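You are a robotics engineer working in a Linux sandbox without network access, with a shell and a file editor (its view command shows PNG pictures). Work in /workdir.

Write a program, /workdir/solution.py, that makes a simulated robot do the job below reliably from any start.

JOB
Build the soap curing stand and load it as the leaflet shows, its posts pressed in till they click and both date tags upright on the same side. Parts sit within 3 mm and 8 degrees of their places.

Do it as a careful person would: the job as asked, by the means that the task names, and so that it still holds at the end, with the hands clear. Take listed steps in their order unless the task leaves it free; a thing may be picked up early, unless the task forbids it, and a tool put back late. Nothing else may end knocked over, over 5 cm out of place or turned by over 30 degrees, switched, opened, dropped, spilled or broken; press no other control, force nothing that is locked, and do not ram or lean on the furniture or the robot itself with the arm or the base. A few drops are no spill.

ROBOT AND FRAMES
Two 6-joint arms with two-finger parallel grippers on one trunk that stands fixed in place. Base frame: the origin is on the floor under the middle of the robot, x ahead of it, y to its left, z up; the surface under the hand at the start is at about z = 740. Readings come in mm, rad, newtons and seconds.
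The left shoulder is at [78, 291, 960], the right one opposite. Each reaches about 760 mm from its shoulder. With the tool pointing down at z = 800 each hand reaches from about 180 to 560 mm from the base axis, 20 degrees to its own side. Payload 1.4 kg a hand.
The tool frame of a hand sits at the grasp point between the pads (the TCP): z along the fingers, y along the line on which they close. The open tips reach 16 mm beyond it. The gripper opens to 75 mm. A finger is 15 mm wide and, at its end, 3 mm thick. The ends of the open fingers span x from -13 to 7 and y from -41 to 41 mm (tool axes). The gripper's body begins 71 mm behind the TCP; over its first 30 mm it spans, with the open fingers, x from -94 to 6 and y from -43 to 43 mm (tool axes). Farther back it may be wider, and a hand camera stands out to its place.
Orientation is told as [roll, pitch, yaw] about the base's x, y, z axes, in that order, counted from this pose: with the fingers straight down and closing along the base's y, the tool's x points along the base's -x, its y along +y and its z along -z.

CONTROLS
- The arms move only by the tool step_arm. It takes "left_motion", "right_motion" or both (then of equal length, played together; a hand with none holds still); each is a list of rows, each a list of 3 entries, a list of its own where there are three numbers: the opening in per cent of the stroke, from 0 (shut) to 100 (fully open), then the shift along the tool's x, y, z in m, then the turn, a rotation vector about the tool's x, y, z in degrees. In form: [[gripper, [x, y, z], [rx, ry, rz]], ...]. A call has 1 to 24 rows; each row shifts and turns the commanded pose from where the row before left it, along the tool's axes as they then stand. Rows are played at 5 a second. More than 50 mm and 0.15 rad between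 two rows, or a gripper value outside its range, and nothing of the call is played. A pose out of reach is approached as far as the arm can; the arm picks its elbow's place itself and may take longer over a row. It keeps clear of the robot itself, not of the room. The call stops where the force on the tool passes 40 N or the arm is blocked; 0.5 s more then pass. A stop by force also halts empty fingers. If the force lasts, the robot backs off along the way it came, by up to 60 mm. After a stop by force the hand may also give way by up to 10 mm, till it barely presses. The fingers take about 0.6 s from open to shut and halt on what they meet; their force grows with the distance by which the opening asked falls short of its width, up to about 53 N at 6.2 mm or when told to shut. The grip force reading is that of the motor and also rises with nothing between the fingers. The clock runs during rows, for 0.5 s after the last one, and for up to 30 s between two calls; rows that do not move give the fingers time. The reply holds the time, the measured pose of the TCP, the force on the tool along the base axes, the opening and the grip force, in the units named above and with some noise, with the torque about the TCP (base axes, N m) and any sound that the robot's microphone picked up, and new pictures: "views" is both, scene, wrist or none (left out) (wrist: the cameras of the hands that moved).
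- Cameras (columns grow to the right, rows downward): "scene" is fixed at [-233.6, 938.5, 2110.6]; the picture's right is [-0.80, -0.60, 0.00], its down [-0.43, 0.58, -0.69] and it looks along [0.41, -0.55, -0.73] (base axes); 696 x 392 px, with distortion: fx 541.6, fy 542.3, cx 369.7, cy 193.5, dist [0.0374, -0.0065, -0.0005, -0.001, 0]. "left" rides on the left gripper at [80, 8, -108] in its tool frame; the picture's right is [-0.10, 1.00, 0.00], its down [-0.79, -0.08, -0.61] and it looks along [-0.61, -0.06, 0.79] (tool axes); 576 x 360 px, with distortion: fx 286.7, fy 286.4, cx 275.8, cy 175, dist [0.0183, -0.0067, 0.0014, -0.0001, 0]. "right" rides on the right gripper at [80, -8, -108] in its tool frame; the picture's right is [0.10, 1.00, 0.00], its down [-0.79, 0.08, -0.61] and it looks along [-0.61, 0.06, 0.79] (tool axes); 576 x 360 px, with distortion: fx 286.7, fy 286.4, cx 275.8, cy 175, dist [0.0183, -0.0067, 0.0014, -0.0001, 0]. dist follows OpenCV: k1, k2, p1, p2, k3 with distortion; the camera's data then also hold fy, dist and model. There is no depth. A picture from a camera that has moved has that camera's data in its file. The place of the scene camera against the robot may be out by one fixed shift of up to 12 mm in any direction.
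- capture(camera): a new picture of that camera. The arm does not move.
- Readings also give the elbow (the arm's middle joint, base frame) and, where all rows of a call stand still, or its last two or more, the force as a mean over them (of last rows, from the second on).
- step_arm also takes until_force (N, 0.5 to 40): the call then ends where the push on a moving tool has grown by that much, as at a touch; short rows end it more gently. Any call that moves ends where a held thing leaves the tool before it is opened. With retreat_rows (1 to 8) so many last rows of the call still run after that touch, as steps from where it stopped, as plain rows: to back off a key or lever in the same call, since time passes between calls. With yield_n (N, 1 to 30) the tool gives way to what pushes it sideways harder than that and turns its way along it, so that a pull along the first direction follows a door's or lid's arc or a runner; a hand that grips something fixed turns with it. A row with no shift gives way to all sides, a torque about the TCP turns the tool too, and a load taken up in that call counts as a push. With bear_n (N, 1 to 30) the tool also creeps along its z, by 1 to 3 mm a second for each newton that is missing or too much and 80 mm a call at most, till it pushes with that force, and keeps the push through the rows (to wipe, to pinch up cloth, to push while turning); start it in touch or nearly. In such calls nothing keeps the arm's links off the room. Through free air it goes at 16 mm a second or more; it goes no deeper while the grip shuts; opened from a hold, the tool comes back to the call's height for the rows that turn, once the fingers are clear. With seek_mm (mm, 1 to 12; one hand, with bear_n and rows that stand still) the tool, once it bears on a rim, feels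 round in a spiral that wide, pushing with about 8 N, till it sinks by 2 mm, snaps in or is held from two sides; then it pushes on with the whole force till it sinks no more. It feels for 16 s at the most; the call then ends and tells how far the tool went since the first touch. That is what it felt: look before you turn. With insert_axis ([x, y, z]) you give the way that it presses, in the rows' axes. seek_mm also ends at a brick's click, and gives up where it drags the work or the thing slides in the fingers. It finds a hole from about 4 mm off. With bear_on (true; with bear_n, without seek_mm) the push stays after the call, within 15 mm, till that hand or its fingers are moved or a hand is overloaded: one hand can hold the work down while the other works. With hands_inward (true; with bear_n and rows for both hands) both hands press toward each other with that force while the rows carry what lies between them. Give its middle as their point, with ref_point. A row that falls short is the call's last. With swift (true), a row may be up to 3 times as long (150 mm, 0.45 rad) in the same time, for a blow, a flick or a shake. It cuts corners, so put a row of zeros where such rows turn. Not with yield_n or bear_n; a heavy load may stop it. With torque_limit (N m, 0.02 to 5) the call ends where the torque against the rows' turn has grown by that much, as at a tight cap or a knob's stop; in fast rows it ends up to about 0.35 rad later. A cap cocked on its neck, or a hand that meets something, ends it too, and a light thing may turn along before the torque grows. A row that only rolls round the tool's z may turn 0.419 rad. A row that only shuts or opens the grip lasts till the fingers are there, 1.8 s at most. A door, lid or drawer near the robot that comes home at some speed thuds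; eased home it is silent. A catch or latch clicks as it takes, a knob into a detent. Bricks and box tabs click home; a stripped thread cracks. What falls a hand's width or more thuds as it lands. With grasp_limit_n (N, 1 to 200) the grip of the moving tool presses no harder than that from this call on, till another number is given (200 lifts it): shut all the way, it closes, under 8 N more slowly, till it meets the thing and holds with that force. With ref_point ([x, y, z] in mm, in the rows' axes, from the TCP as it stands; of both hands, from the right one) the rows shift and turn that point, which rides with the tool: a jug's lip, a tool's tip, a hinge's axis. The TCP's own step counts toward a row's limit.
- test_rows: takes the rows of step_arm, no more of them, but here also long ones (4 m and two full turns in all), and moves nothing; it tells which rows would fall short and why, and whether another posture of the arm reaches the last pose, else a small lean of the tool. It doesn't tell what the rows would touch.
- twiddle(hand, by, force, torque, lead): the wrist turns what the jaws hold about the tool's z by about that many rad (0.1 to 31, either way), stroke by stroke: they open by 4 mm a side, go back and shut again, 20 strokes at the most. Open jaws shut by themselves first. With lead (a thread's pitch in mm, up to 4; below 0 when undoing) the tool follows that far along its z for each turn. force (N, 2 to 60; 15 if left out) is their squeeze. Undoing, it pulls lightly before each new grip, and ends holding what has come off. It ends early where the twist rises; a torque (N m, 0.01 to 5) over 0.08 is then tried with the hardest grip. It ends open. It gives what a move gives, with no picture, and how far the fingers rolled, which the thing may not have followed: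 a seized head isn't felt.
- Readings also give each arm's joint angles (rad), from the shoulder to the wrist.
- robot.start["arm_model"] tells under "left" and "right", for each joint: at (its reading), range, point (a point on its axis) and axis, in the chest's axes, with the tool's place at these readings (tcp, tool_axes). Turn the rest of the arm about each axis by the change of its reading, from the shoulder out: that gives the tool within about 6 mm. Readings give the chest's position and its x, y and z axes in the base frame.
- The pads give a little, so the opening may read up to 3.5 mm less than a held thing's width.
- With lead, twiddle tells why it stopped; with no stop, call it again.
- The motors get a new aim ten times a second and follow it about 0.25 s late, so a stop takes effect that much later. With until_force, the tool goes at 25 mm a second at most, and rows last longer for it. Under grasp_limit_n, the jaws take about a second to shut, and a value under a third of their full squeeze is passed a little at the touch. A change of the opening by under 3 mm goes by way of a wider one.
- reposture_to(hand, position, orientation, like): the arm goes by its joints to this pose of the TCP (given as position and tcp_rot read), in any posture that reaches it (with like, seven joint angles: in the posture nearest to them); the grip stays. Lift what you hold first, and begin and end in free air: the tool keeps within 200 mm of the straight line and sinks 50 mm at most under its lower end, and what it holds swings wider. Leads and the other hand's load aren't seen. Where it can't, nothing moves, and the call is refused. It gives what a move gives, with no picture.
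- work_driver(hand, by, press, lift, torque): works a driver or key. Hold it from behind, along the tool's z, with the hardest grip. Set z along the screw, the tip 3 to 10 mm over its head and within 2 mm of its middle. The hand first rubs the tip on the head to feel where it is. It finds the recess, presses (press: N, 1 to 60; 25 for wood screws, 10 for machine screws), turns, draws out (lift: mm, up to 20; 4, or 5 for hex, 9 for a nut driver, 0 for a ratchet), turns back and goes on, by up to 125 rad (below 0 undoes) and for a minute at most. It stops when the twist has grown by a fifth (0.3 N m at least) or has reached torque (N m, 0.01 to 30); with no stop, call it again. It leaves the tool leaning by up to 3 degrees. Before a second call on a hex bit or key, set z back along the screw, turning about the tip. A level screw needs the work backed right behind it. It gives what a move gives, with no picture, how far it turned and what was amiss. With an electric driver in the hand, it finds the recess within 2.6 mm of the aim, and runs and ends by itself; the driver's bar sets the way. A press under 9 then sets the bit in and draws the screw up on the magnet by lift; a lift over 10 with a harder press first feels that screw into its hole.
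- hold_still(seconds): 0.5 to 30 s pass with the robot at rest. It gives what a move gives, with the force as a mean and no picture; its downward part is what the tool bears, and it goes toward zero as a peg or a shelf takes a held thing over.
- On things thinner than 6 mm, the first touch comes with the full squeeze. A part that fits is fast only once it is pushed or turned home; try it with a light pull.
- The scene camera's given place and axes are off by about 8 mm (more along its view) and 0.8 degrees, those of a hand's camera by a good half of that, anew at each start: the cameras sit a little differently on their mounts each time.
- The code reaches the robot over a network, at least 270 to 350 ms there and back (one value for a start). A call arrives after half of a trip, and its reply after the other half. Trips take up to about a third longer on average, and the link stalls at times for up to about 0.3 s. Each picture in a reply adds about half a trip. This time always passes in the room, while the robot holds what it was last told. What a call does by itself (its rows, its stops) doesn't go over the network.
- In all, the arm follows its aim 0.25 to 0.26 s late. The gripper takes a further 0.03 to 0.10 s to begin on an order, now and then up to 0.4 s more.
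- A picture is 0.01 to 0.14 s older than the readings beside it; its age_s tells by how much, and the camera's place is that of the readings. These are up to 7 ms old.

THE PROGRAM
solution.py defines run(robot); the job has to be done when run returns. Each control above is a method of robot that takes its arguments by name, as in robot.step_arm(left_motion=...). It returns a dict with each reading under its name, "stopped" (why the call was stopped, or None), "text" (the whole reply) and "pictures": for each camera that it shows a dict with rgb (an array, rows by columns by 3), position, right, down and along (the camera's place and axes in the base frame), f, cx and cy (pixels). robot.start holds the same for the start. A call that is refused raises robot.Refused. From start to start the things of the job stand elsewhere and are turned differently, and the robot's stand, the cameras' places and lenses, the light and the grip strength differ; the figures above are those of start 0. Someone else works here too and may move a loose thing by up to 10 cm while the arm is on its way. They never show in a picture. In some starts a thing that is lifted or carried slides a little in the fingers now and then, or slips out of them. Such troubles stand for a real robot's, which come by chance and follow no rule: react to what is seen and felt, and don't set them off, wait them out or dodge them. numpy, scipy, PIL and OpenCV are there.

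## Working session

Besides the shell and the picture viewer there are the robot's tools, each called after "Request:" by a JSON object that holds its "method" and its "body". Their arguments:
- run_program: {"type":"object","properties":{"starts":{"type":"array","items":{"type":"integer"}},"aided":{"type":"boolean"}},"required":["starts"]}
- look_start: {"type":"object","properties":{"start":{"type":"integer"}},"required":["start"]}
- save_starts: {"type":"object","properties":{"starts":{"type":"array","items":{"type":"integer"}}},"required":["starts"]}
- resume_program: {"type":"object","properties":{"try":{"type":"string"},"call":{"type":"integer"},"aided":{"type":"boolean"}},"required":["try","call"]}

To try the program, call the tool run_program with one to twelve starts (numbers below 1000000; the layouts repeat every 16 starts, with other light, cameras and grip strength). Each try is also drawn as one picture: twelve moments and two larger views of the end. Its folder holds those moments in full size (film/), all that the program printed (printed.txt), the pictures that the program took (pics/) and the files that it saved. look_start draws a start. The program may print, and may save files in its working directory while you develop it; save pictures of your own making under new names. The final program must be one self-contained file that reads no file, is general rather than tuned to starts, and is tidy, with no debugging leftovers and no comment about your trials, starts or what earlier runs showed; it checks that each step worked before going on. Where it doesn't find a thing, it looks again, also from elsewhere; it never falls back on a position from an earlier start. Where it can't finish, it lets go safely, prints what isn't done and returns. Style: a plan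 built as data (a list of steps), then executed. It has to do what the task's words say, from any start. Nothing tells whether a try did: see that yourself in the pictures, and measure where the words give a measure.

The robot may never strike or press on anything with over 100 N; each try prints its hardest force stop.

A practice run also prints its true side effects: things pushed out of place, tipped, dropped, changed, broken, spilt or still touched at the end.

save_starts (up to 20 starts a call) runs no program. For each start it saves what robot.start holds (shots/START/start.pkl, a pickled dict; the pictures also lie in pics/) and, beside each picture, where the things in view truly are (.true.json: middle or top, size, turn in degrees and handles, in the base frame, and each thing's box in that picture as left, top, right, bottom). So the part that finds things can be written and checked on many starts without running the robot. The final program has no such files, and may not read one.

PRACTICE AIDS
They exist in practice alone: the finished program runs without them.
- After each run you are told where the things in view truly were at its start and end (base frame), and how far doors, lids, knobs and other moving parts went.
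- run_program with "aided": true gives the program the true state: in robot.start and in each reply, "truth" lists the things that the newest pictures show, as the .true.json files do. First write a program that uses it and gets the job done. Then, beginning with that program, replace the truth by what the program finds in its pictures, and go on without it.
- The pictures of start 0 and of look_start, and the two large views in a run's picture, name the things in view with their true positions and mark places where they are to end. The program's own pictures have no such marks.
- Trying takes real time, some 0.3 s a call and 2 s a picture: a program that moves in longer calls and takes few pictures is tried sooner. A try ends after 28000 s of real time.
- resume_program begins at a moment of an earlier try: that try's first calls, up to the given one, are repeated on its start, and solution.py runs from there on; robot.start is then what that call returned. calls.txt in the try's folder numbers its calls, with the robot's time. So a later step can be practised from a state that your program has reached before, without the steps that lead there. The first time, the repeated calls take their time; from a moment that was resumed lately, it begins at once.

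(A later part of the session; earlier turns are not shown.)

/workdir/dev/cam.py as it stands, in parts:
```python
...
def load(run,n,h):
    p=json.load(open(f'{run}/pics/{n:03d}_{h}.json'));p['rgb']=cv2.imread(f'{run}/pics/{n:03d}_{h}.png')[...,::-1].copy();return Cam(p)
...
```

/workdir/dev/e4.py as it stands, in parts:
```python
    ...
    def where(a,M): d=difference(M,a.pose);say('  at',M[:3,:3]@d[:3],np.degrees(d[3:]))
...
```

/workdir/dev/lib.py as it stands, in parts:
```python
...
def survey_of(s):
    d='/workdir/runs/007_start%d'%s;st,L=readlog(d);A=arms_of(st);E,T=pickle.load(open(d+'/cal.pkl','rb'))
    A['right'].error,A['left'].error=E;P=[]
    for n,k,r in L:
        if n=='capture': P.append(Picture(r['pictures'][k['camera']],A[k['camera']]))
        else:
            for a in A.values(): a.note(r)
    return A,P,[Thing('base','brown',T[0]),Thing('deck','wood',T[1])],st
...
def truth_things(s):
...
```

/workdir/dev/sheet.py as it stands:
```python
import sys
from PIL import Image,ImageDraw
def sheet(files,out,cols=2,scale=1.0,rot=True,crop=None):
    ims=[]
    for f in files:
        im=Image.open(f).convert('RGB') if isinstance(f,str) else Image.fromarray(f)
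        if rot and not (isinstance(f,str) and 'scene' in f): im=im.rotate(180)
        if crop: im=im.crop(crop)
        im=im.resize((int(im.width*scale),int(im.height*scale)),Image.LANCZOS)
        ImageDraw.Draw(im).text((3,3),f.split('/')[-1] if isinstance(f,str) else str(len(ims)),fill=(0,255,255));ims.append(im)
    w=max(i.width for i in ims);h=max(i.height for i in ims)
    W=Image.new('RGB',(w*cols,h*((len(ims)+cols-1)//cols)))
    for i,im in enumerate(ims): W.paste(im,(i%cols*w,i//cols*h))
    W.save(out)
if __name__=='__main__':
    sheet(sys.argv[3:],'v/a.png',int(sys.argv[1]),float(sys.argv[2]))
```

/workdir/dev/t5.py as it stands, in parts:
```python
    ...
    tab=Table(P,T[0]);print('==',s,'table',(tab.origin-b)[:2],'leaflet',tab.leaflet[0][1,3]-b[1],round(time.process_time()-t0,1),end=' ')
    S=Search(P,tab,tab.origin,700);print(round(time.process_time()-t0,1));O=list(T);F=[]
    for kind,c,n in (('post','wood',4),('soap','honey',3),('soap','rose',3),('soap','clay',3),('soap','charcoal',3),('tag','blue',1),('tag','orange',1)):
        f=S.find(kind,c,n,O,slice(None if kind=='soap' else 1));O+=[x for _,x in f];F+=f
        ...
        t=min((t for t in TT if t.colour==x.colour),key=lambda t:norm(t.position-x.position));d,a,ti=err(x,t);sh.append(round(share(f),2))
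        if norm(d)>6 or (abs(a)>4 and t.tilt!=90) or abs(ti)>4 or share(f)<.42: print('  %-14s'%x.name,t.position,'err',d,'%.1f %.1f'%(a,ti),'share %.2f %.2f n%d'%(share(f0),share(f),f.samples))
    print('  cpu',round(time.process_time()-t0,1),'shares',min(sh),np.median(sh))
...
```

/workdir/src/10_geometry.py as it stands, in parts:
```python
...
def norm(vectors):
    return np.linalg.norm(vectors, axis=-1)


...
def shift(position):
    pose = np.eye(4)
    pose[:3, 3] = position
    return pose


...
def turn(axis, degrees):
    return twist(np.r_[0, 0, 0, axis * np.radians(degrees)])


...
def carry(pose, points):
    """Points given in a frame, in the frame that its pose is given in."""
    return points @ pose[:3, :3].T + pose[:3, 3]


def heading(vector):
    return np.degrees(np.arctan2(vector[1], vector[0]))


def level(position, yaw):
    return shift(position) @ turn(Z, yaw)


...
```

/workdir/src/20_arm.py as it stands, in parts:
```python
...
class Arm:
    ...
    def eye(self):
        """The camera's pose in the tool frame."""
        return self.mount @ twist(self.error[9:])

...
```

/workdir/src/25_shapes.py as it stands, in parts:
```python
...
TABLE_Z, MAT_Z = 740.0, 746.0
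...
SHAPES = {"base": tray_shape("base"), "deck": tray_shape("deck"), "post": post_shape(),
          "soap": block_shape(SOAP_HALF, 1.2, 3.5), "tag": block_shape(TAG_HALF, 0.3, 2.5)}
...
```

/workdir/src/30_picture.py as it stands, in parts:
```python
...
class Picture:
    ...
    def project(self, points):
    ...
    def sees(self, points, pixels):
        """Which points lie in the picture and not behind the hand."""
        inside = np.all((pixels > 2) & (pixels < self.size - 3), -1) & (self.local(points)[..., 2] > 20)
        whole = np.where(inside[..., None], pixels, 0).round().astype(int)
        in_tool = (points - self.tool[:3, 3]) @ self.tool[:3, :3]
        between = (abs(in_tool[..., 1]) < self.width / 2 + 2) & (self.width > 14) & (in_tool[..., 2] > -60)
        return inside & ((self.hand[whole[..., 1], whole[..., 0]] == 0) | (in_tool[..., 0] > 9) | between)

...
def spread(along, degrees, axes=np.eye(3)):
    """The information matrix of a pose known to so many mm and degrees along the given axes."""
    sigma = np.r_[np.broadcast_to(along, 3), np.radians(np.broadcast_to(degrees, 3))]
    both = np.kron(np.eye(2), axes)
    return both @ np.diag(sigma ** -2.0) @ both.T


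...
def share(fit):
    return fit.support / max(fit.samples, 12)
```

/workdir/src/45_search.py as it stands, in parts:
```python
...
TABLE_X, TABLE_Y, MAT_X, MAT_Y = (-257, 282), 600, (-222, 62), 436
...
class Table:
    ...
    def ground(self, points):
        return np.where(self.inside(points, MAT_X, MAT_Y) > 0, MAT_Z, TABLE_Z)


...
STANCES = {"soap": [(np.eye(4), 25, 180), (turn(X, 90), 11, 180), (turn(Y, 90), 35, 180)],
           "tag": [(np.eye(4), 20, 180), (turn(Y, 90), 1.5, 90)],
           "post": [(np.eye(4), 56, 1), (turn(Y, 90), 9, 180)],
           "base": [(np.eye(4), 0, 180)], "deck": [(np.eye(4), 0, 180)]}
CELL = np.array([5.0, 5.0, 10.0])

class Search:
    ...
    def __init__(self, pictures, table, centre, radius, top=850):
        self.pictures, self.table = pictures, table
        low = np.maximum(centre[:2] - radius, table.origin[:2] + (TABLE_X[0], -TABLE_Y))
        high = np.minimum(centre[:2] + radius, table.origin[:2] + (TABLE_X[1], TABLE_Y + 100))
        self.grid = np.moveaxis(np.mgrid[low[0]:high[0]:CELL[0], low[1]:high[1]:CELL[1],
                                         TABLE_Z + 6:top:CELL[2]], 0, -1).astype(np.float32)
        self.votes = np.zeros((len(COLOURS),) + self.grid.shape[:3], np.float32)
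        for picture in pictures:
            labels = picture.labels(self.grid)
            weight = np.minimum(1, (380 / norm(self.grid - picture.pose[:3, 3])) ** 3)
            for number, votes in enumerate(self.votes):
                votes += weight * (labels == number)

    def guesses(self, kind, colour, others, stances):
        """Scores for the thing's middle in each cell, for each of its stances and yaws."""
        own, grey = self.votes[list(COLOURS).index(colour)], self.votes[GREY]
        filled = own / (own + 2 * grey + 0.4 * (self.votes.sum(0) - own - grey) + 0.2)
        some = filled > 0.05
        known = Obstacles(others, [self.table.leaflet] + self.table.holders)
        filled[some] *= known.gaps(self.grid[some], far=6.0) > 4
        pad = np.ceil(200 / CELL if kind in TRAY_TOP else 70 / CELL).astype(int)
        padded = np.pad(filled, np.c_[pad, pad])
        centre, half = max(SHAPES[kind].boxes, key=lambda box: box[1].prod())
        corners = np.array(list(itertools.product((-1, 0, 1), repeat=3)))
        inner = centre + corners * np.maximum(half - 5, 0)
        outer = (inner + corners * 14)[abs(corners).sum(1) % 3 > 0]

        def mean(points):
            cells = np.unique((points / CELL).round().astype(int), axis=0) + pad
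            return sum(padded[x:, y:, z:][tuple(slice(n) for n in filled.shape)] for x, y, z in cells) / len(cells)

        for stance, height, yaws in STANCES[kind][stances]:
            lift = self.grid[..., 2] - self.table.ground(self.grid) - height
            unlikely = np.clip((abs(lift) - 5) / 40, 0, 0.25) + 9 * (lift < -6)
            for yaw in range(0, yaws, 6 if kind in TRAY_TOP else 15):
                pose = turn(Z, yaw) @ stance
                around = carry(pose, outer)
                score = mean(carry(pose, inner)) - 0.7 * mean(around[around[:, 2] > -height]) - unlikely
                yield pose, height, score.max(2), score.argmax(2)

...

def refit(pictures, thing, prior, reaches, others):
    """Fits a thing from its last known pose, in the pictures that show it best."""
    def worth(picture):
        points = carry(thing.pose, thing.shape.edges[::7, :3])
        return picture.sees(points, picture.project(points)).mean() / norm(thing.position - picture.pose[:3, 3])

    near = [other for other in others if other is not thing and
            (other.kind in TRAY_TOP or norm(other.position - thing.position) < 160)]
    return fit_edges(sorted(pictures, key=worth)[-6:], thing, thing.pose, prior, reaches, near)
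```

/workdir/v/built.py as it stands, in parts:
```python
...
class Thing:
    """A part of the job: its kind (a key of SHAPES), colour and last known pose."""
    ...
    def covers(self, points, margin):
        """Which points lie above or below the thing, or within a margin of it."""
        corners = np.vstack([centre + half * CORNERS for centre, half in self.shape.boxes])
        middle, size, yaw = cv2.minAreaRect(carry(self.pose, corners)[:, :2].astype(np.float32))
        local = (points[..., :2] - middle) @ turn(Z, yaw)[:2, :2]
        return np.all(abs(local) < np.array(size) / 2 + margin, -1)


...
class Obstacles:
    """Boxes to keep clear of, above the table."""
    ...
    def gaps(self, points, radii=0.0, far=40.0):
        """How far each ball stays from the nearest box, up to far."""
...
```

View /workdir/v/a.png

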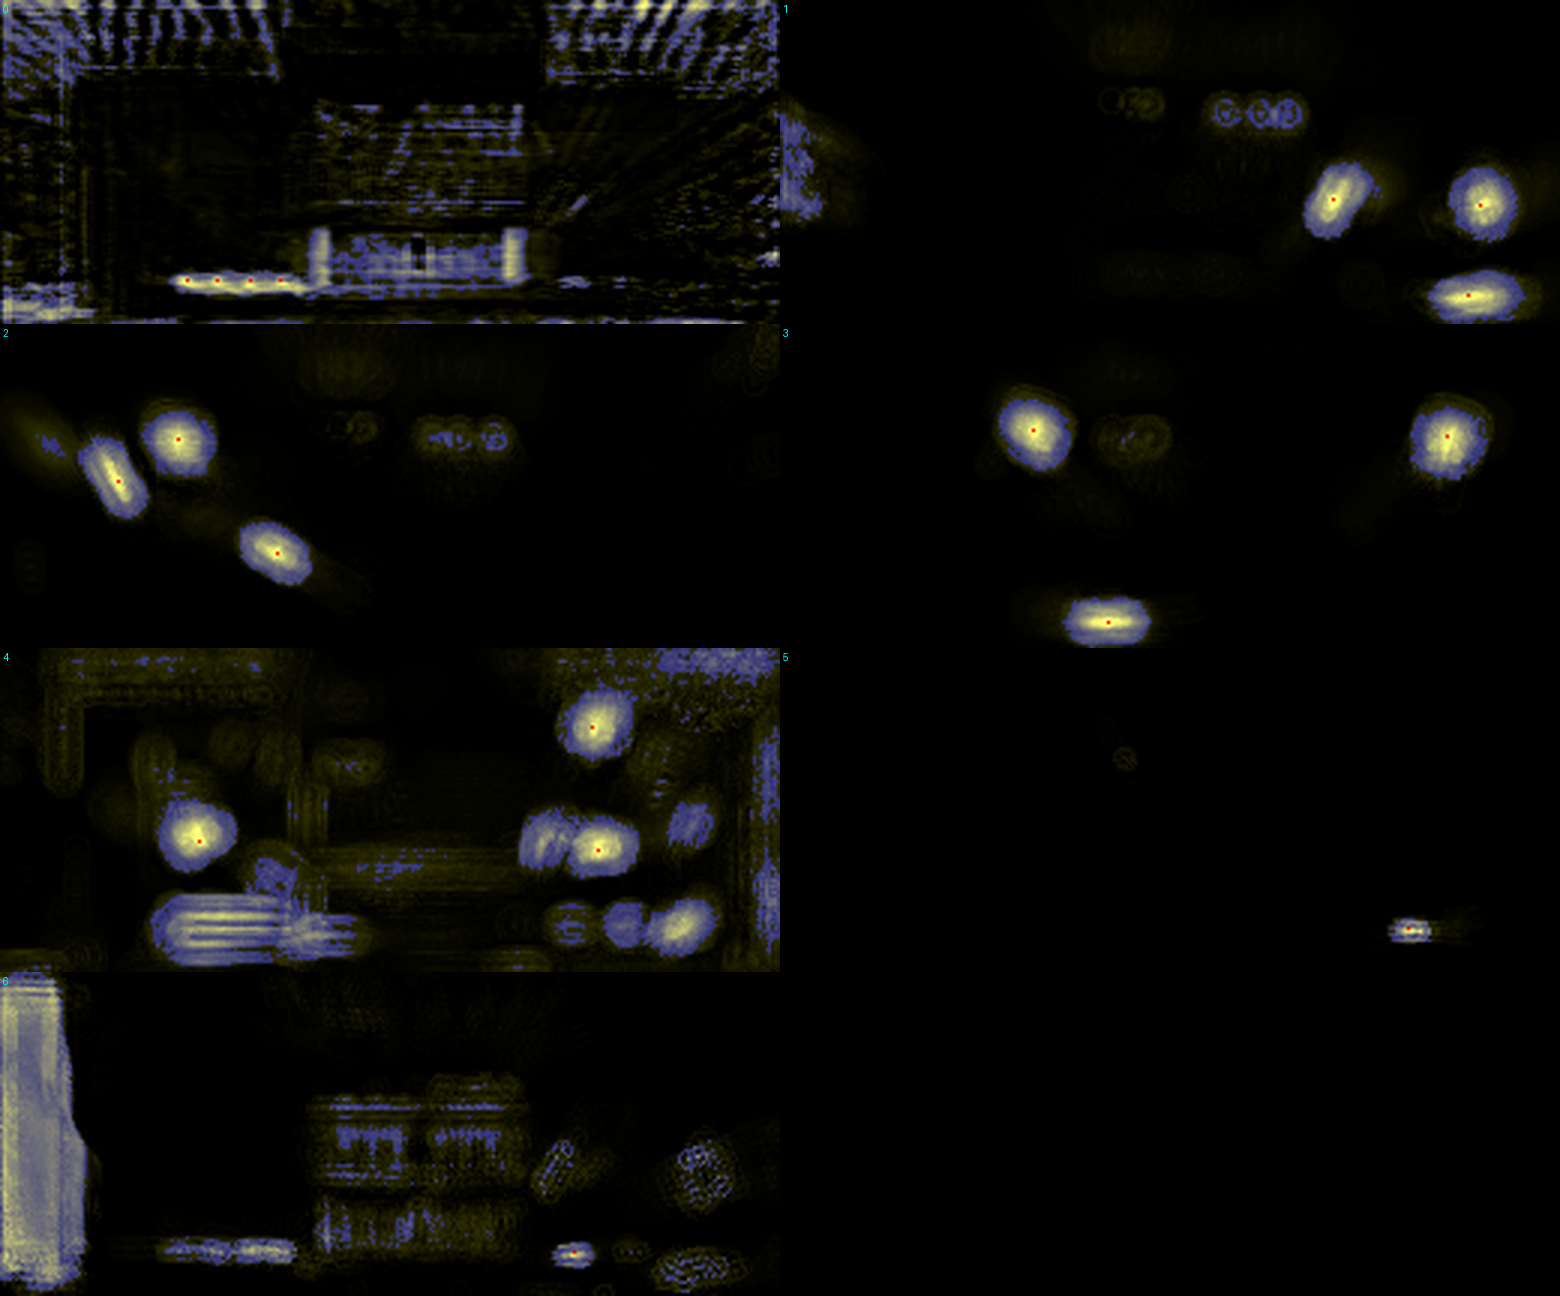

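```bash
cd /workdir; ls runs/006_start7; grep -v "^  settle" runs/006_start7/log.txt 2>/dev/null | cut -c1-210 | awk 'NR>=14 && NR<=34 || NR>=52 && NR<=62 || NR>=128 && NR<=136 || NR>=160 && NR<=178'
```

```text
calls.txt
film
film.png
log.pkl
log.txt
pics
printed.txt
solution.py
   #13 t24/35 r n1 {'grasp_limit_n': 15} [384.6, -353.2, 783.7] F [2.7, -0.5, -0.2] w 22.0 9.4  right joints allow a turn about the tool's z of: [2.269, -1.92]
   #14 t25/38 r n2  [384.5, -353.2, 783.7] F [2.5, -0.3, 0.2] w 22.0 10.1  right joints allow a turn about the tool's z of: [2.269, -1.92]
LOOK shut 15
  moved [ 0.66  0.39 -0.04]
   #16 t27/46 r n7  [384.7, -352.5, 812.0] F [0.3, -0.7, -2.1] w 22.0 9.7  right joints allow a turn about the tool's z of: [2.269, -1.92]
   #17 t30/49 r n7  [387.4, -355.2, 940.4] F [0.3, 0.0, -2.6] w 22.0 9.5  right joints allow a turn about the tool's z of: [2.269, -1.92]
LOOK held 18
   #19 t33/58 r n9  [486.0, -198.7, 945.4] F [-4.8, -1.8, -2.4] w 22.0 9.9  right joints allow a turn about the tool's z of: [1.745, -2.269]
   #20 t35/61 r n6  [485.4, -200.9, 834.4] F [0.1, 0.0, 0.6] w 22.0 9.8  right joints allow a turn about the tool's z of: [1.745, -2.443]
   #21 t36/63 r n3  [485.4, -201.3, 823.0] F [1.3, 1.5, -0.6] w 22.0 9.8  right joints allow a turn about the tool's z of: [1.745, -2.443]
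   #22 t37/65 r n1  [485.0, -200.5, 822.2] F [-3.2, -1.0, 0.0] w 22.0 9.6  right joints allow a turn about the tool's z of: [1.745, -2.443]
   #23 t38/67 r n1  [486.3, -199.8, 821.4] F [2.7, 0.3, -1.0] w 22.0 9.6  right joints allow a turn about the tool's z of: [1.745, -2.443]
   #24 t39/68 r n1  [486.9, -199.7, 824.6] F [-1.4, -1.1, -1.4] w 22.0 9.6  right joints allow a turn about the tool's z of: [1.745, -2.443]
LOOK hover 25
   #26 t41/73 r n3  [485.5, -200.5, 819.9] F [-0.8, 0.1, 0.0] w 22.0 9.6  right joints allow a turn about the tool's z of: [1.745, -2.443]
  at [-0.31 -0.43 16.49] [-0.08 -0.    0.28]
   #27 t42/77 r n3  [485.1, -199.8, 810.9] F [1.3, 0.0, -0.7] w 22.0 9.6  right joints allow a turn about the tool's z of: [1.745, -2.443]
  at [-0.59  0.31  7.51] [-0.01  0.16  0.17]
   #28 t44/80 r n2  [485.6, -200.0, 805.2] F [3.9, 0.6, -1.4] w 22.0 9.8  right joints allow a turn about the tool's z of: [1.745, -2.269]
  at [-0.03  0.12  1.83] [0.08 0.11 0.06]
   #29 t45/82 r n1  [485.1, -200.2, 803.2] F [2.0, 0.7, -1.0] w 22.0 9.6  right joints allow a turn about the tool's z of: [1.745, -2.269]
   #43 t68/116 r n1  [487.3, -338.6, 784.7] F [0.1, -0.5, 0.3] w 49.9 0.0  right joints allow a turn about the tool's z of: [2.618, -1.571]
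   #44 t69/117 r n1  [488.7, -337.5, 784.6] F [-2.9, 0.6, -0.1] w 49.9 0.0  right joints allow a turn about the tool's z of: [2.618, -1.571]
   #45 t70/118 r n1  [485.7, -338.3, 782.6] F [1.8, 0.2, -0.8] w 49.9 0.2  right joints allow a turn about the tool's z of: [2.618, -1.571]
LOOK open 46
   #47 t73/122 r n1 {'grasp_limit_n': 15} [486.5, -338.1, 783.8] F [0.2, -0.8, 0.2] w 21.9 10.1  right joints allow a turn about the tool's z of: [2.618, -1.571]
   #48 t74/128 r n2  [486.5, -338.1, 783.8] F [-0.1, 0.4, 1.1] w 21.9 10.7  right joints allow a turn about the tool's z of: [2.618, -1.571]
LOOK shut 49
  moved [1.18 0.29 0.69]
   #50 t77/135 r n7  [486.3, -339.1, 812.1] F [3.2, 0.1, -2.3] w 21.9 10.7  right joints allow a turn about the tool's z of: [2.618, -1.571]
   #51 t79/139 r n7  [489.3, -338.0, 940.5] F [-2.1, 0.2, -2.8] w 21.9 10.7  right joints allow a turn about the tool's z of: [2.618, -1.571]
LOOK held 52
   #110 t205/419 l n1  [299.6, 262.8, 881.5] F [-0.6, -1.1, 1.0] w 40.0 0.1  left joints allow a turn about the tool's z of: [2.269, -2.094]
LOOK pre 111
   #112 t208/423 l n12  [296.2, 262.3, 826.2] F [0.2, 0.8, 0.1] w 40.0 0.0  left joints allow a turn about the tool's z of: [2.269, -2.094]
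   #113 t209/425 l n1  [296.8, 262.6, 825.5] F [-0.8, 0.6, 0.4] w 40.0 0.1  left joints allow a turn about the tool's z of: [2.269, -2.094]
   #114 t210/427 l n1  [298.5, 262.8, 825.7] F [-1.0, 0.5, -2.2] w 40.0 0.0  left joints allow a turn about the tool's z of: [2.269, -2.094]
   #115 t211/428 l n1  [298.8, 262.6, 826.8] F [2.4, -0.4, -0.5] w 40.0 0.0  left joints allow a turn about the tool's z of: [2.269, -2.094]
LOOK open 116
   #117 t214/435 l n1 {'grasp_limit_n': 40} [298.7, 262.7, 826.9] F [1.7, 0.7, 0.4] w 16.7 32.5  left joints allow a turn about the tool's z of: [2.269, -2.094]
   #118 t215/437 l n2  [298.7, 262.8, 826.9] F [0.9, 0.6, -0.9] w 16.7 32.9  left joints allow a turn about the tool's z of: [2.269, -2.094]
PICK post
   #139 t265/555 l n19  [297.8, 212.8, 935.1] F [3.2, -0.6, 0.6] w 39.7 0.0  left joints allow a turn about the tool's z of: [2.443, -1.92]
   #140 t268/558 l n10  [296.3, 216.2, 886.4] F [0.8, -0.3, 1.1] w 39.7 0.1  left joints allow a turn about the tool's z of: [2.443, -1.92]
   #141 t269/559 l n1  [298.6, 215.1, 885.0] F [0.6, -0.4, 0.9] w 39.7 0.1  left joints allow a turn about the tool's z of: [2.443, -1.92]
   #142 t270/561 l n1  [298.5, 215.5, 884.9] F [0.5, 0.4, -0.4] w 39.7 0.1  left joints allow a turn about the tool's z of: [2.443, -1.92]
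   #143 t271/563 l n1  [298.2, 215.0, 885.1] F [0.5, 0.0, -1.0] w 39.7 0.1  left joints allow a turn about the tool's z of: [2.443, -1.92]
LOOK pre 144
   #145 t274/568 l n11  [297.0, 215.0, 832.7] F [-0.4, 0.8, 0.7] w 39.7 0.2  left joints allow a turn about the tool's z of: [2.443, -1.92]
   #146 t275/570 l n1  [296.4, 215.7, 830.7] F [-0.9, -0.4, 1.6] w 39.7 0.1  left joints allow a turn about the tool's z of: [2.443, -1.92]
   #147 t276/571 l n1  [297.2, 216.0, 829.7] F [-1.0, -0.2, -0.7] w 39.7 0.1  left joints allow a turn about the tool's z of: [2.443, -1.92]
   #148 t277/573 l n1  [297.1, 215.5, 829.7] F [-0.9, 0.7, 0.4] w 39.7 0.1  left joints allow a turn about the tool's z of: [2.443, -1.92]
LOOK open 149
   #150 t280/579 l n1 {'grasp_limit_n': 40} [297.6, 215.6, 829.9] F [2.0, -0.3, -0.2] w 16.8 32.3  left joints allow a turn about the tool's z of: [2.443, -1.92]
   #151 t281/581 l n2  [297.6, 215.6, 829.9] F [2.4, -1.8, -0.6] w 16.8 32.9  left joints allow a turn about the tool's z of: [2.443, -1.92]
LOOK shut 152
  moved [-0.32  0.16  0.74]
   #153 t284/589 l n6  [299.5, 215.8, 859.1] F [0.5, -0.2, -1.8] w 16.8 32.2  left joints allow a turn about the tool's z of: [2.443, -1.92]
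   #154 t285/594 l n4  [299.3, 214.3, 934.9] F [-0.4, 0.9, -1.5] w 16.8 33.0  left joints allow a turn about the tool's z of: [2.443, -1.92]
LOOK held 155
```

```bash
cd /workdir; grep -v "^  settle" runs/006_start7/log.txt | sed 's/right joints allow.*//; s/left joints allow.*//' | cut -c1-230 > v/l6.txt; grep -n -A7 "LOOK hover" v/l6.txt | sed -n '10,80p' | cut -d- -f2- | grep -v "^LOOK"; python - <<'EOF'
import pickle
st,L=pickle.load(open('/workdir/runs/006_start7/log.pkl','rb'))
print(L[160][2]['text']); print(L[160][2]['stopped'])
EOF
```

```text
69:LOOK hover 59
   #60 t92/174 r n8 {'until_force': 4} [486.2, -156.9, 803.5] F [-0.1, 0.0, 0.4] w 21.9 10.6  
  at [0.65 1.21 0.03] [ 0.2  -0.05 -0.15]
   #62 t110/237 r n1 {'bear_n': 8, 'seek_mm': 5, 'insert_axis': [0.2595759599272842, 0.003989564199347645, 0.9657144528303014]} [484.5, -156.0, 796.3] F [-1.5, -1.8, 8.2] w 22.0 10.4  
  at [-0.96  2.17 -6.81] [ 0.08 -3.36 -0.5 ]
   #64 t112/243 r n1  [477.9, -156.3, 791.8] F [-0.1, -0.8, 0.9] w 32.0 0.1  
-
111:LOOK hover 96
   #97 t168/332 r n7 {'until_force': 3} [450.2, -122.4, 806.3] F [-3.0, -2.2, 0.5] w 39.5 13.6  
  at [1.15 0.29 0.65] [-0.1  -0.4   0.31]
   #99 t186/390 r n1 {'bear_n': 6, 'seek_mm': 4, 'insert_axis': [0.4289033526290433, -0.0038821284038091652, 0.9033420410800236]} [448.2, -120.9, 798.9] F [0.0, -0.8, 7.5] w 39.4 13.6  
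  at [-0.75  1.91 -6.41] [-0.08 -3.25 -0.2 ]
   #101 t188/396 r n1  [440.2, -120.0, 794.6] F [0.4, 0.6, 0.3] w 46.7 0.1  
-
149:LOOK hover 130
   #131 t237/487 l n8 {'until_force': 5} [522.9, 47.8, 844.5] F [0.2, 0.2, -0.5] w 16.7 32.2 stopped in row 5 (left hand): the force on the tool changed by as much as was asked; the commanded pose now lies on the row's line, as fa
  at [-0.49  0.72 12.  ] [-0.11 -0.24 -0.32]
   #133 t255/537 l n1 {'bear_n': 20, 'seek_mm': 5, 'insert_axis': [0.4264349811329496, 0.0005387760573393494, 0.9045180576342859]} [523.4, 42.7, 838.2] F [4.7, -0.5, 6.7] w 16.8 31.5  
  at [-0.78 -4.44  7.94] [-1.59 -5.38  0.67]
   #135 t256/543 l n1  [505.5, 46.3, 830.3] F [0.1, 0.6, 1.0] w 35.0 0.1  
-
182:LOOK hover 159
   #160 t296/619 l n8 {'until_force': 5} [454.5, 49.0, 834.9] F [-1.1, 1.0, 2.3] w 16.8 32.4  
  at [-0.19 -0.47 -1.18] [-0.01  0.11  0.15]
   #162 t298/626 l n3  [454.0, 49.3, 833.4] F [-2.9, 1.8, 5.0] w 16.6 32.5  
  at [-0.68 -0.18 -2.67] [-0.01  0.1   0.15]
   #163 t300/630 l n3  [453.7, 49.5, 832.8] F [1.2, -0.6, 12.7] w 16.6 32.5  
  at [-0.97  0.01 -3.31] [-0.    0.22  0.15]
-
225:LOOK hover 195
   #196 t353/731 r n8 {'until_force': 5} [520.9, -283.9, 838.5] F [0.1, -0.1, 1.8] w 16.6 32.5  
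  at [-0.35 -1.11 -1.89] [ 0.31 -0.03  0.16]
   #198 t371/778 r n1 {'bear_n': 20, 'seek_mm': 5, 'insert_axis': [0.5004031609388937, 0.0032879184707472185, 0.8657862704585314]} [521.7, -282.3, 834.1] F [-6.1, -1.3, 11.0] w 16.6 32.5  
  at [ 0.43  0.54 -5.97] [ 1.56 -2.91  0.17]
   #200 t373/783 r n1  [513.9, -278.6, 827.6] F [-0.3, 0.6, 0.2] w 34.9 0.0  
-
261:LOOK hover 227
   #228 t414/856 r n8 {'until_force': 5} [453.2, -284.1, 840.3] F [0.3, 0.1, 1.1] w 16.7 31.5  
  at [ 0.71 -1.72  0.71] [ 0.47  0.17 -0.14]
   #230 t416/863 r n3  [453.3, -283.8, 836.7] F [-1.1, -0.9, 5.7] w 16.7 31.4  
  at [ 0.88 -1.41 -2.88] [ 0.47  0.16 -0.14]
   #231 t418/866 r n3  [453.1, -284.4, 835.4] F [-4.9, -0.4, 16.8] w 16.7 32.7  
  at [ 0.7  -2.02 -4.17] [ 0.48  0.05 -0.14]
-
302:LOOK hover 261
   #262 t463/951 r n11 {'until_force': 6} [485.6, -123.1, 895.2] F [-4.9, -1.5, -2.4] w 11.5 53.7 stopped in row 11 (right hand): the force on the tool changed by as much as was asked; the commanded pose now lies on the row's line
  at [-0.81 -0.96 -0.57] [ 0.04  0.13 -0.24]
   #264 t481/1004 r n1 {'bear_n': 10, 'seek_mm': 5, 'insert_axis': [0.3398720798672027, 0.0021113846067313305, 0.9404693037956021]} [482.5, -118.9, 893.2] F [-0.5, -5.3, 3.5] w 11.5 54.0  
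  at [-4.01  3.29 -2.1 ] [ 0.58 -3.95 -0.64]
   #265 t482/1007 r n1  [470.7, -115.1, 887.2] F [-3.2, -1.5, 0.5] w 24.8 0.1  
   #266 t484/1009 r n6  [470.3, -115.4, 924.6] F [1.2, -0.2, -0.8] w 24.8 0.1  
taken
None
```

```bash
cd /workdir; python - <<'EOF'
import pickle
st,L=pickle.load(open('/workdir/runs/006_start7/log.pkl','rb'))
print(L[130][2]['text']); print('---');print(L[159][2]['text']);print('---');print(L[162][2]['text'])
EOF
sed -n '182,200p;261,278p' v/l6.txt
```

```text
time_s: 236.6
left_position: [522.9, 47.8, 844.5]
left_tcp_rot: [-0.028, -0.345, -0.488]
left_contact_force: [0.2, 0.2, -0.5]
left_ft_torque: [0.01, 0.02, 0.0]
left_gripper_width: 16.7
left_finger_force: 32.2
left_joint angles: [0.49, 0.962, 0.0, 0.951, 0.883, 1.545, 0.002]
left_elbow: [267.9, 191.5, 1110.3]
right_position: [281.2, -425.4, 1001.1]
right_tcp_rot: [0.043, 0.0, -0.063]
right_contact_force: [0.2, 0.5, -0.1]
right_ft_torque: [-0.04, -0.01, 0.0]
right_gripper_width: 46.7
right_finger_force: 0.1
right_joint angles: [-0.473, 0.101, 0.0, 1.635, 1.422, 1.531, -0.41]
right_elbow: [99.4, -319.3, 1222.2]
left joints allow a turn about the tool's z of: [2.094, -2.094]
chest position: [-0.1, 0.0, 959.9]
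chest axes: [[1.0, 0.0, 0.0], [0.0, 1.0, 0.0], [0.0, 0.0, 1.0]]
stopped in row 5 (left hand): the force on the tool changed by as much as was asked; the commanded pose now lies on the row's line, as far along as the tool got
---
time_s: 296.2
left_position: [454.5, 49.0, 834.9]
left_tcp_rot: [-0.024, -0.161, -0.569]
left_contact_force: [-1.1, 1.0, 2.3]
left_ft_torque: [0.0, 0.01, 0.0]
left_gripper_width: 16.8
left_finger_force: 32.4
left_joint angles: [0.559, 0.888, 0.0, 1.112, 0.981, 1.545, -0.01]
left_elbow: [249.4, 181.5, 1124.5]
right_position: [281.1, -425.4, 1001.1]
right_tcp_rot: [0.043, 0.0, -0.063]
right_contact_force: [0.4, -0.3, 0.0]
right_ft_torque: [-0.01, -0.02, 0.01]
right_gripper_width: 46.7
right_finger_force: 0.0
right_joint angles: [-0.473, 0.101, 0.0, 1.635, 1.422, 1.531, -0.41]
right_elbow: [99.4, -319.3, 1222.2]
left joints allow a turn about the tool's z of: [2.094, -2.094]
chest position: [-0.1, 0.0, 959.9]
chest axes: [[1.0, 0.0, 0.0], [0.0, 1.0, 0.0], [0.0, 0.0, 1.0]]
---
time_s: 299.5
left_position: [453.7, 49.5, 832.8]
left_tcp_rot: [-0.024, -0.159, -0.569]
left_contact_force: [1.2, -0.6, 12.7]
left_ft_torque: [-0.05, -0.01, -0.01]
left_gripper_width: 16.6
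left_finger_force: 32.5
left_joint angles: [0.559, 0.888, 0.0, 1.121, 0.974, 1.545, -0.01]
left_elbow: [252.7, 177.7, 1125.6]
right_position: [281.1, -425.4, 1001.1]
right_tcp_rot: [0.043, 0.0, -0.063]
right_contact_force: [0.2, -0.9, 0.0]
right_ft_torque: [0.03, -0.01, 0.04]
right_gripper_width: 46.7
right_finger_force: 0.1
right_joint angles: [-0.473, 0.101, 0.0, 1.635, 1.422, 1.531, -0.41]
right_elbow: [99.4, -319.3, 1222.2]
left joints allow a turn about the tool's z of: [2.094, -2.094]
chest position: [-0.3, 0.0, 959.9]
chest axes: [[1.0, 0.0, 0.0002], [0.0, 1.0, 0.0], [-0.0002, 0.0, 1.0]]
LOOK hover 159
   #160 t296/619 l n8 {'until_force': 5} [454.5, 49.0, 834.9] F [-1.1, 1.0, 2.3] w 16.8 32.4  
  at [-0.19 -0.47 -1.18] [-0.01  0.11  0.15]
LOOK touch 161
   #162 t298/626 l n3  [454.0, 49.3, 833.4] F [-2.9, 1.8, 5.0] w 16.6 32.5  
  at [-0.68 -0.18 -2.67] [-0.01  0.1   0.15]
   #163 t300/630 l n3  [453.7, 49.5, 832.8] F [1.2, -0.6, 12.7] w 16.6 32.5  
  at [-0.97  0.01 -3.31] [-0.    0.22  0.15]
   #164 t301/635 l n3  [453.6, 49.6, 831.9] F [0.2, 0.1, 18.9] w 16.6 32.0  
  at [-1.07  0.11 -4.16] [-0.01  0.1   0.15]
   #165 t302/640 l n3  [453.7, 50.1, 830.9] F [0.2, 1.3, 22.4] w 16.6 32.4  
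  at [-0.96  0.65 -5.08] [ 0.04 -0.07  0.15]
LOOK pressed 166
   #167 t304/646 l n1  [453.9, 49.4, 818.5] F [-3.5, 2.3, 1.2] w 34.4 0.1  
   #168 t306/648 l n5  [455.3, 48.1, 856.6] F [-0.4, -0.9, -1.6] w 34.4 0.1  
LOOK left 169
   #170 t308/651 l n5  [455.6, 48.2, 936.6] F [5.5, -3.1, 2.1] w 34.4 0.1  
   #171 t313/658 l n20  [241.8, 498.2, 1001.7] F [2.7, 2.9, 0.7] w 0.1 0.1  
PICK post
LOOK hover 227
   #228 t414/856 r n8 {'until_force': 5} [453.2, -284.1, 840.3] F [0.3, 0.1, 1.1] w 16.7 31.5  
  at [ 0.71 -1.72  0.71] [ 0.47  0.17 -0.14]
LOOK touch 229
   #230 t416/863 r n3  [453.3, -283.8, 836.7] F [-1.1, -0.9, 5.7] w 16.7 31.4  
  at [ 0.88 -1.41 -2.88] [ 0.47  0.16 -0.14]
   #231 t418/866 r n3  [453.1, -284.4, 835.4] F [-4.9, -0.4, 16.8] w 16.7 32.7  
  at [ 0.7  -2.02 -4.17] [ 0.48  0.05 -0.14]
   #232 t419/869 r n3  [453.3, -283.9, 834.7] F [-8.1, 0.4, 23.6] w 16.7 32.1  
  at [ 0.92 -1.52 -4.86] [ 0.43 -0.13 -0.14]
   #233 t421/873 r n3  [452.6, -284.3, 830.3] F [-10.9, -0.9, 28.6] w 16.7 31.9  
  at [ 0.31 -1.92 -9.24] [ 0.48 -0.03 -0.04]
LOOK pressed 234
   #235 t422/876 r n1  [450.6, -283.6, 821.9] F [1.0, 0.0, 1.0] w 34.7 0.1  
   #236 t424/879 r n5  [451.3, -283.4, 859.9] F [0.0, 0.3, -1.0] w 34.7 0.0  
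LOOK left 237
   #238 t426/883 r n5  [452.8, -284.2, 941.3] F [0.5, 1.3, -1.5] w 34.7 0.1  
PICK deck
```

```bash
cd /workdir; python - <<'EOF'
s=open('src/45_search.py').read()
a=s.index('    def guesses(self');b=s.index('def refit(')
s=s[:a]+'''    def occupancy(self, colour, others):
        """How surely each cell outside the known things is filled with a colour."""
        own, grey = self.votes[list(COLOURS).index(colour)], self.votes[GREY]
        filled = own / (own + 2 * grey + 0.4 * (self.votes.sum(0) - own - grey) + 0.2)
        some = filled > 0.05
        known = Obstacles(others, [self.table.leaflet] + self.table.holders)
        filled[some] *= known.gaps(self.grid[some], far=6.0) > 4
        return filled

    def guesses(self, filled, boxes, stances):
        """For each stance and yaw of a shape: its pose, its height, and the best score and layer by place."""
        corners = np.array(list(itertools.product((-1, 0, 1), repeat=3)))
        inner = [centre + corners * np.maximum(half - 5, 0) for centre, half in boxes]
        outer = np.vstack([(points + corners * 14)[abs(corners).sum(1) % 3 > 0] for points in inner])
        reach = norm(outer).max()
        pad = np.ceil(reach / CELL).astype(int)
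        padded = np.pad(filled, np.c_[pad, pad])

        def mean(points):
            cells = np.unique((points / CELL).round().astype(int), axis=0) + pad
            return sum(padded[x:, y:, z:][tuple(slice(n) for n in filled.shape)] for x, y, z in cells) / len(cells)

        for stance, height, yaws in stances:
            lift = self.grid[..., 2] - self.table.ground(self.grid) - height
            unlikely = np.clip((abs(lift) - 5) / 40, 0, 0.25) + 9 * (lift < -6)
            for yaw in range(0, yaws, 5 if reach > 80 else 15):
                pose = turn(Z, yaw) @ stance
                around = carry(pose, outer)
                score = mean(carry(pose, np.vstack(inner))) - 0.7 * mean(around[around[:, 2] > -height]) - unlikely
                yield pose, height, score.max(2), score.argmax(2)

    def find_posts(self, others):
        """The four posts that stand in a row, and the bar that holds them."""
        places = POST_PITCH * np.array([-1.5, -0.5, 0.5, 1.5])[:, None] * Y
        boxes = [(place, SHAPES["post"].boxes[0][1]) for place in places]
        pose, height, score, _ = max(self.guesses(self.occupancy("wood", others), boxes, [(np.eye(4), 56, 180)]),
                                     key=lambda guess: guess[2].max())
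        middle = self.grid[np.unravel_index(score.argmax(), score.shape)][0].astype(float)
        pose = shift(np.r_[middle[:2], MAT_Z + height]) @ pose
        posts = [Thing("post", "wood", shift(place)) for place in carry(pose, places)]
        for post in posts + posts:
            post.pose = refit(self.pictures, post, spread((4, 4, 0.5), 0.3), (5, 3, 2), others + posts).pose
        row = posts[-1].position - posts[0].position
        bar = level(np.mean([post.position for post in posts], 0) - (height - 7) * Z, heading(row))
        return (posts, (bar, np.array([112.0, 20.0, 7.0]))) if score.max() > 0.3 else ([], None)

    def find(self, kind, colour, count, others, stances=slice(None)):
        """Up to count things of a kind and colour that are not among the others."""
        guesses = self.guesses(self.occupancy(colour, others), SHAPES[kind].boxes[:1], STANCES[kind][stances])
        poses, heights, scores, layers = (np.array(part) for part in zip(*guesses))
        floor, found = self.grid[:, :, 0], []
        for _ in range(count + 3):
            if scores.max() < 0.12 or sum(share(fit) > 0.6 for fit, _ in found) >= count:
                break
            distance = norm(floor - floor[np.unravel_index(scores.max(0).argmax(), floor.shape[:2])])
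            local = np.where(distance < 25, scores, -9).reshape(len(poses), -1)
            fits = []
            for k in np.argsort(-local.max(1))[:8]:
                cell = np.unravel_index(local[k].argmax(), floor.shape[:2])
                position = self.grid[cell][layers[k][cell]].astype(float)
                resting = self.table.ground(position) + heights[k]
                position[2] = resting if position[2] < resting + 9 else position[2]
                thing = Thing(kind, colour, shift(position) @ poses[k])
                fits.append(refit(self.pictures, thing, spread((12, 12, 3), (5, 5, 20)), (9, 6, 4, 3, 2), others))
            for rank in range(2):
                thing.pose = max(fits, key=lambda fit: fit.support * share(fit)).pose
                fits.append(refit(self.pictures, thing, spread((12, 12, 3), (5, 5, 20)), (6, 4, 3, 2), others))
            fit = max(fits, key=lambda fit: fit.support * share(fit))
            thing.pose = fit.pose
            scores[:, distance < 18] = -9
            if share(fit) > 0.3 and all(norm(thing.position - other.position) > 20 for _, other in found):
                found.append((fit, thing))
                scores[:, thing.covers(floor, 12)] = -9
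        return sorted(found, key=lambda entry: -share(entry[0]))[:count]


'''+s[b:]
s=s.replace("table.origin[:2] + (TABLE_X[1], TABLE_Y + 100))","table.origin[:2] + (TABLE_X[1], TABLE_Y))")
s=s.replace("CELL = np.array([5.0, 5.0, 10.0])","CELL, POST_PITCH = np.array([5.0, 5.0, 10.0]), 52.0")
open('src/45_search.py','w').write(s)
s=open('dev/t5.py').read().replace("(('post','wood',4),('soap'","(('soap'").replace("O=list(T);F=[]","O=list(T);ps,bar=S.find_posts(O);O+=ps;tab.holders.append(bar);F=[(refit(P,x,spread(1,.3),(3,2),O),x) for x in ps];print('  posts',[np.round(x.position-min((t.position for t in TT if t.kind=='post'),key=lambda q:norm(q-x.position)),1).tolist() for x in ps])").replace("share(f)<.42","share(f)<.36").replace("(abs(a)>4 and t.tilt!=90)","(abs((a+45)%90-45)>4)")
open('dev/t5.py','w').write(s)
EOF
(timeout 300 python -u dev/t5.py 2 3 5 6 8 > v/o1.txt 2>&1 &  timeout 300 python -u dev/t5.py 9 12 13 14 15 > v/o2.txt 2>&1; wait); cat v/o1.txt v/o2.txt
```

```text
== 2 table [ 1.09 -0.97] leaflet 11.03112748958867 0.1 1.3
  posts [[-0.7, -0.4, 0.3], [-0.6, -0.2, -0.0], [-0.7, 0.7, -0.1], [-0.5, 0.8, 0.1]]
  rose soap      [623. 177. 751.] err [ 2.3  -0.37 -0.68] 69.4 6.8 share 0.69 0.69 n444
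  clay soap      [ 628. -638.  751.] err [-1.54 -3.77 -0.51] -84.0 1.1 share 0.77 0.76 n377
  cpu 7.6 shares 0.52 0.765
== 3 table [0.58 0.56] leaflet -3.4411578850480566 0.1 1.1
  posts [[-0.6, 0.8, -0.0], [0.1, 0.8, 0.1], [-0.3, 1.4, 0.1], [0.1, 2.0, 0.3]]
  cpu 8.4 shares 0.4 0.815
== 5 table [1.26 1.87] leaflet 13.866459223431306 0.1 1.1
  posts [[-9.8, -1.9, 0.0], [-8.4, -4.9, -0.0], [-7.5, 1.7, -0.0], [-3.9, 2.0, 0.1]]
  post           [348. 107. 802.] err [-9.73 -1.71  0.6 ] 0.5 0.0 share 0.21 0.21 n399
  post           [348. 159. 802.] err [-8.12 -5.79 -1.92] 0.4 0.0 share 0.19 0.21 n457
  post           [348. 211. 802.] err [-8.12  3.49  0.09] 0.3 0.0 share 0.30 0.29 n436
  cpu 7.6 shares 0.21 0.74
== 6 table [-1.84 -3.16] leaflet -1.1578211750244805 0.1 1.3
  posts [[-7.3, -8.5, -0.1], [-1.8, -1.6, -0.0], [-4.8, -5.8, -0.1], [-0.5, 0.6, 0.2]]
  post           [298.  57. 802.] err [-7.49 -8.77 -1.97] 0.9 0.0 share 0.18 0.21 n409
  post           [298. 161. 802.] err [-5.02 -5.82 -2.06] 1.2 0.0 share 0.23 0.28 n372
  rose soap      [585.  99. 751.] err [ 0.16 -1.2  -1.73] 81.0 1.6 share 0.79 0.79 n414
  cpu 7.5 shares 0.21 0.775
== 8 table [ 1.49 -1.19] leaflet 4.808760924098962 0.1 1.1
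  posts [[-9.4, -1.2, 0.0], [-1.8, 0.3, 0.2], [-8.6, 4.7, -0.1], [-1.7, 1.5, 0.1]]
  post           [398. 107. 802.] err [-10.26  -1.74   0.37] 2.0 0.0 share 0.14 0.16 n440
  post           [398. 211. 802.] err [-9.08  4.76 -2.04] 2.4 0.0 share 0.14 0.17 n447
  charcoal soap  [ 484. -586.  751.] err [ 2.46 -1.77  0.67] 4.9 0.8 share 0.88 0.87 n275
  cpu 8.4 shares 0.16 0.8200000000000001
== 9 table [-2.27  0.38] leaflet 0.37541041516830376 0.1 1.3
  posts [[-6.9, -13.3, -0.2], [-5.7, -14.8, -0.0], [-9.4, -14.6, -0.0], [-6.2, -13.2, 0.0]]
  post           [398. 157. 802.] err [ -8.16 -13.97  -2.61] 2.0 0.0 share 0.21 0.24 n441
  post           [398. 209. 802.] err [ -6.32 -14.7   -1.23] 3.7 0.0 share 0.10 0.13 n442
  post           [398. 261. 802.] err [-11.26 -15.11   0.23] 2.5 0.0 share 0.21 0.24 n445
  post           [398. 313. 802.] err [ -6.84 -12.59  -1.27] 4.1 0.0 share 0.23 0.23 n388
  cpu 7.3 shares 0.13 0.715
== 12 table [-1.83  0.26] leaflet 26.259439248089052 0.1 1.3
  posts [[-0.6, 1.2, 0.1], [-0.4, 1.2, 0.0], [-4.5, 4.1, -0.0], [-7.6, 2.1, -0.1]]
  post           [398. 161. 802.] err [-5.03  4.72 -0.52] 1.2 0.0 share 0.21 0.20 n455
  post           [398. 213. 802.] err [-7.26  2.41 -0.86] 2.7 0.0 share 0.21 0.26 n433
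  cpu 8.7 shares 0.2 0.77
== 13 table [-2.85 -0.44] leaflet 11.557848742813732 0.1 1.4
  posts [[1.4, -6.0, 0.1], [4.4, -6.8, 0.0], [3.4, -3.0, 0.0], [-2.9, 1.1, 0.0]]
  post           [298. 157. 802.] err [ 1.81 -7.83  0.07] 2.6 0.0 share 0.17 0.19 n460
  post           [298. 209. 802.] err [ 4.26 -7.98  0.07] 1.5 0.0 share 0.22 0.23 n431
  post           [298. 261. 802.] err [ 3.24 -2.5  -1.2 ] 2.6 0.0 share 0.17 0.21 n441
  cpu 8.9 shares 0.19 0.705
== 14 table [-5.01 -0.67] leaflet -18.67415858104242 0.1 1.3
  posts [[181.9, 210.5, -0.0], [127.3, 208.7, -0.1], [78.0, 207.9, -0.1], [24.8, 206.9, -0.1]]
  post           [298. 363. 802.] err [182.67 210.81  -1.09] 0.5 0.0 share 0.11 0.11 n379
  post           [298. 363. 802.] err [126.05 207.89  -1.12] 2.2 0.0 share 0.10 0.11 n371
  post           [298. 363. 802.] err [ 78.38 208.15  -1.19] 0.7 0.0 share 0.09 0.10 n358
  post           [298. 363. 802.] err [ 24.78 206.38  -0.55] 2.2 0.0 share 0.08 0.09 n483
  cpu 8.8 shares 0.09 0.765
== 15 table [-1.25  1.17] leaflet -74.82513496237675 0.1 1.3
  posts [[-0.3, -0.8, 0.1], [-0.3, -0.5, -0.0], [-0.4, -0.0, 0.1], [-0.1, 0.3, 0.1]]
  cpu 8.9 shares 0.54 0.8200000000000001
```

```bash
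cd /workdir; cat > dev/t8.py <<'EOF'
from lib import *
pal=np.array([(170,170,170),(0,0,0),(0,200,0),(255,120,160),(255,220,0),(0,100,255),(255,100,0),(220,180,140),(150,0,0)],np.uint8);ims=[]
for name in sys.argv[1:]:
    s,c,i=name.split(':');s=int(s);A,P,T,st=survey_of(s);TT,b=truth_things(s)
    t=[x for x in TT if x.colour==c][int(i)]
    def worth(picture):
        points = carry(t.pose, t.shape.edges[::7, :3])
        return picture.sees(points, picture.project(points)).mean() / norm(t.position - picture.pose[:3, 3])
    Q=sorted(P,key=worth)[-4:];ims+=[p.rgb for p in Q]+[pal[p.named] for p in Q]
sheet(ims,'v/a.png',4,.75)
EOF
timeout 100 python dev/t8.py 9:wood:1 14:wood:1
```

```text
(no output)
```

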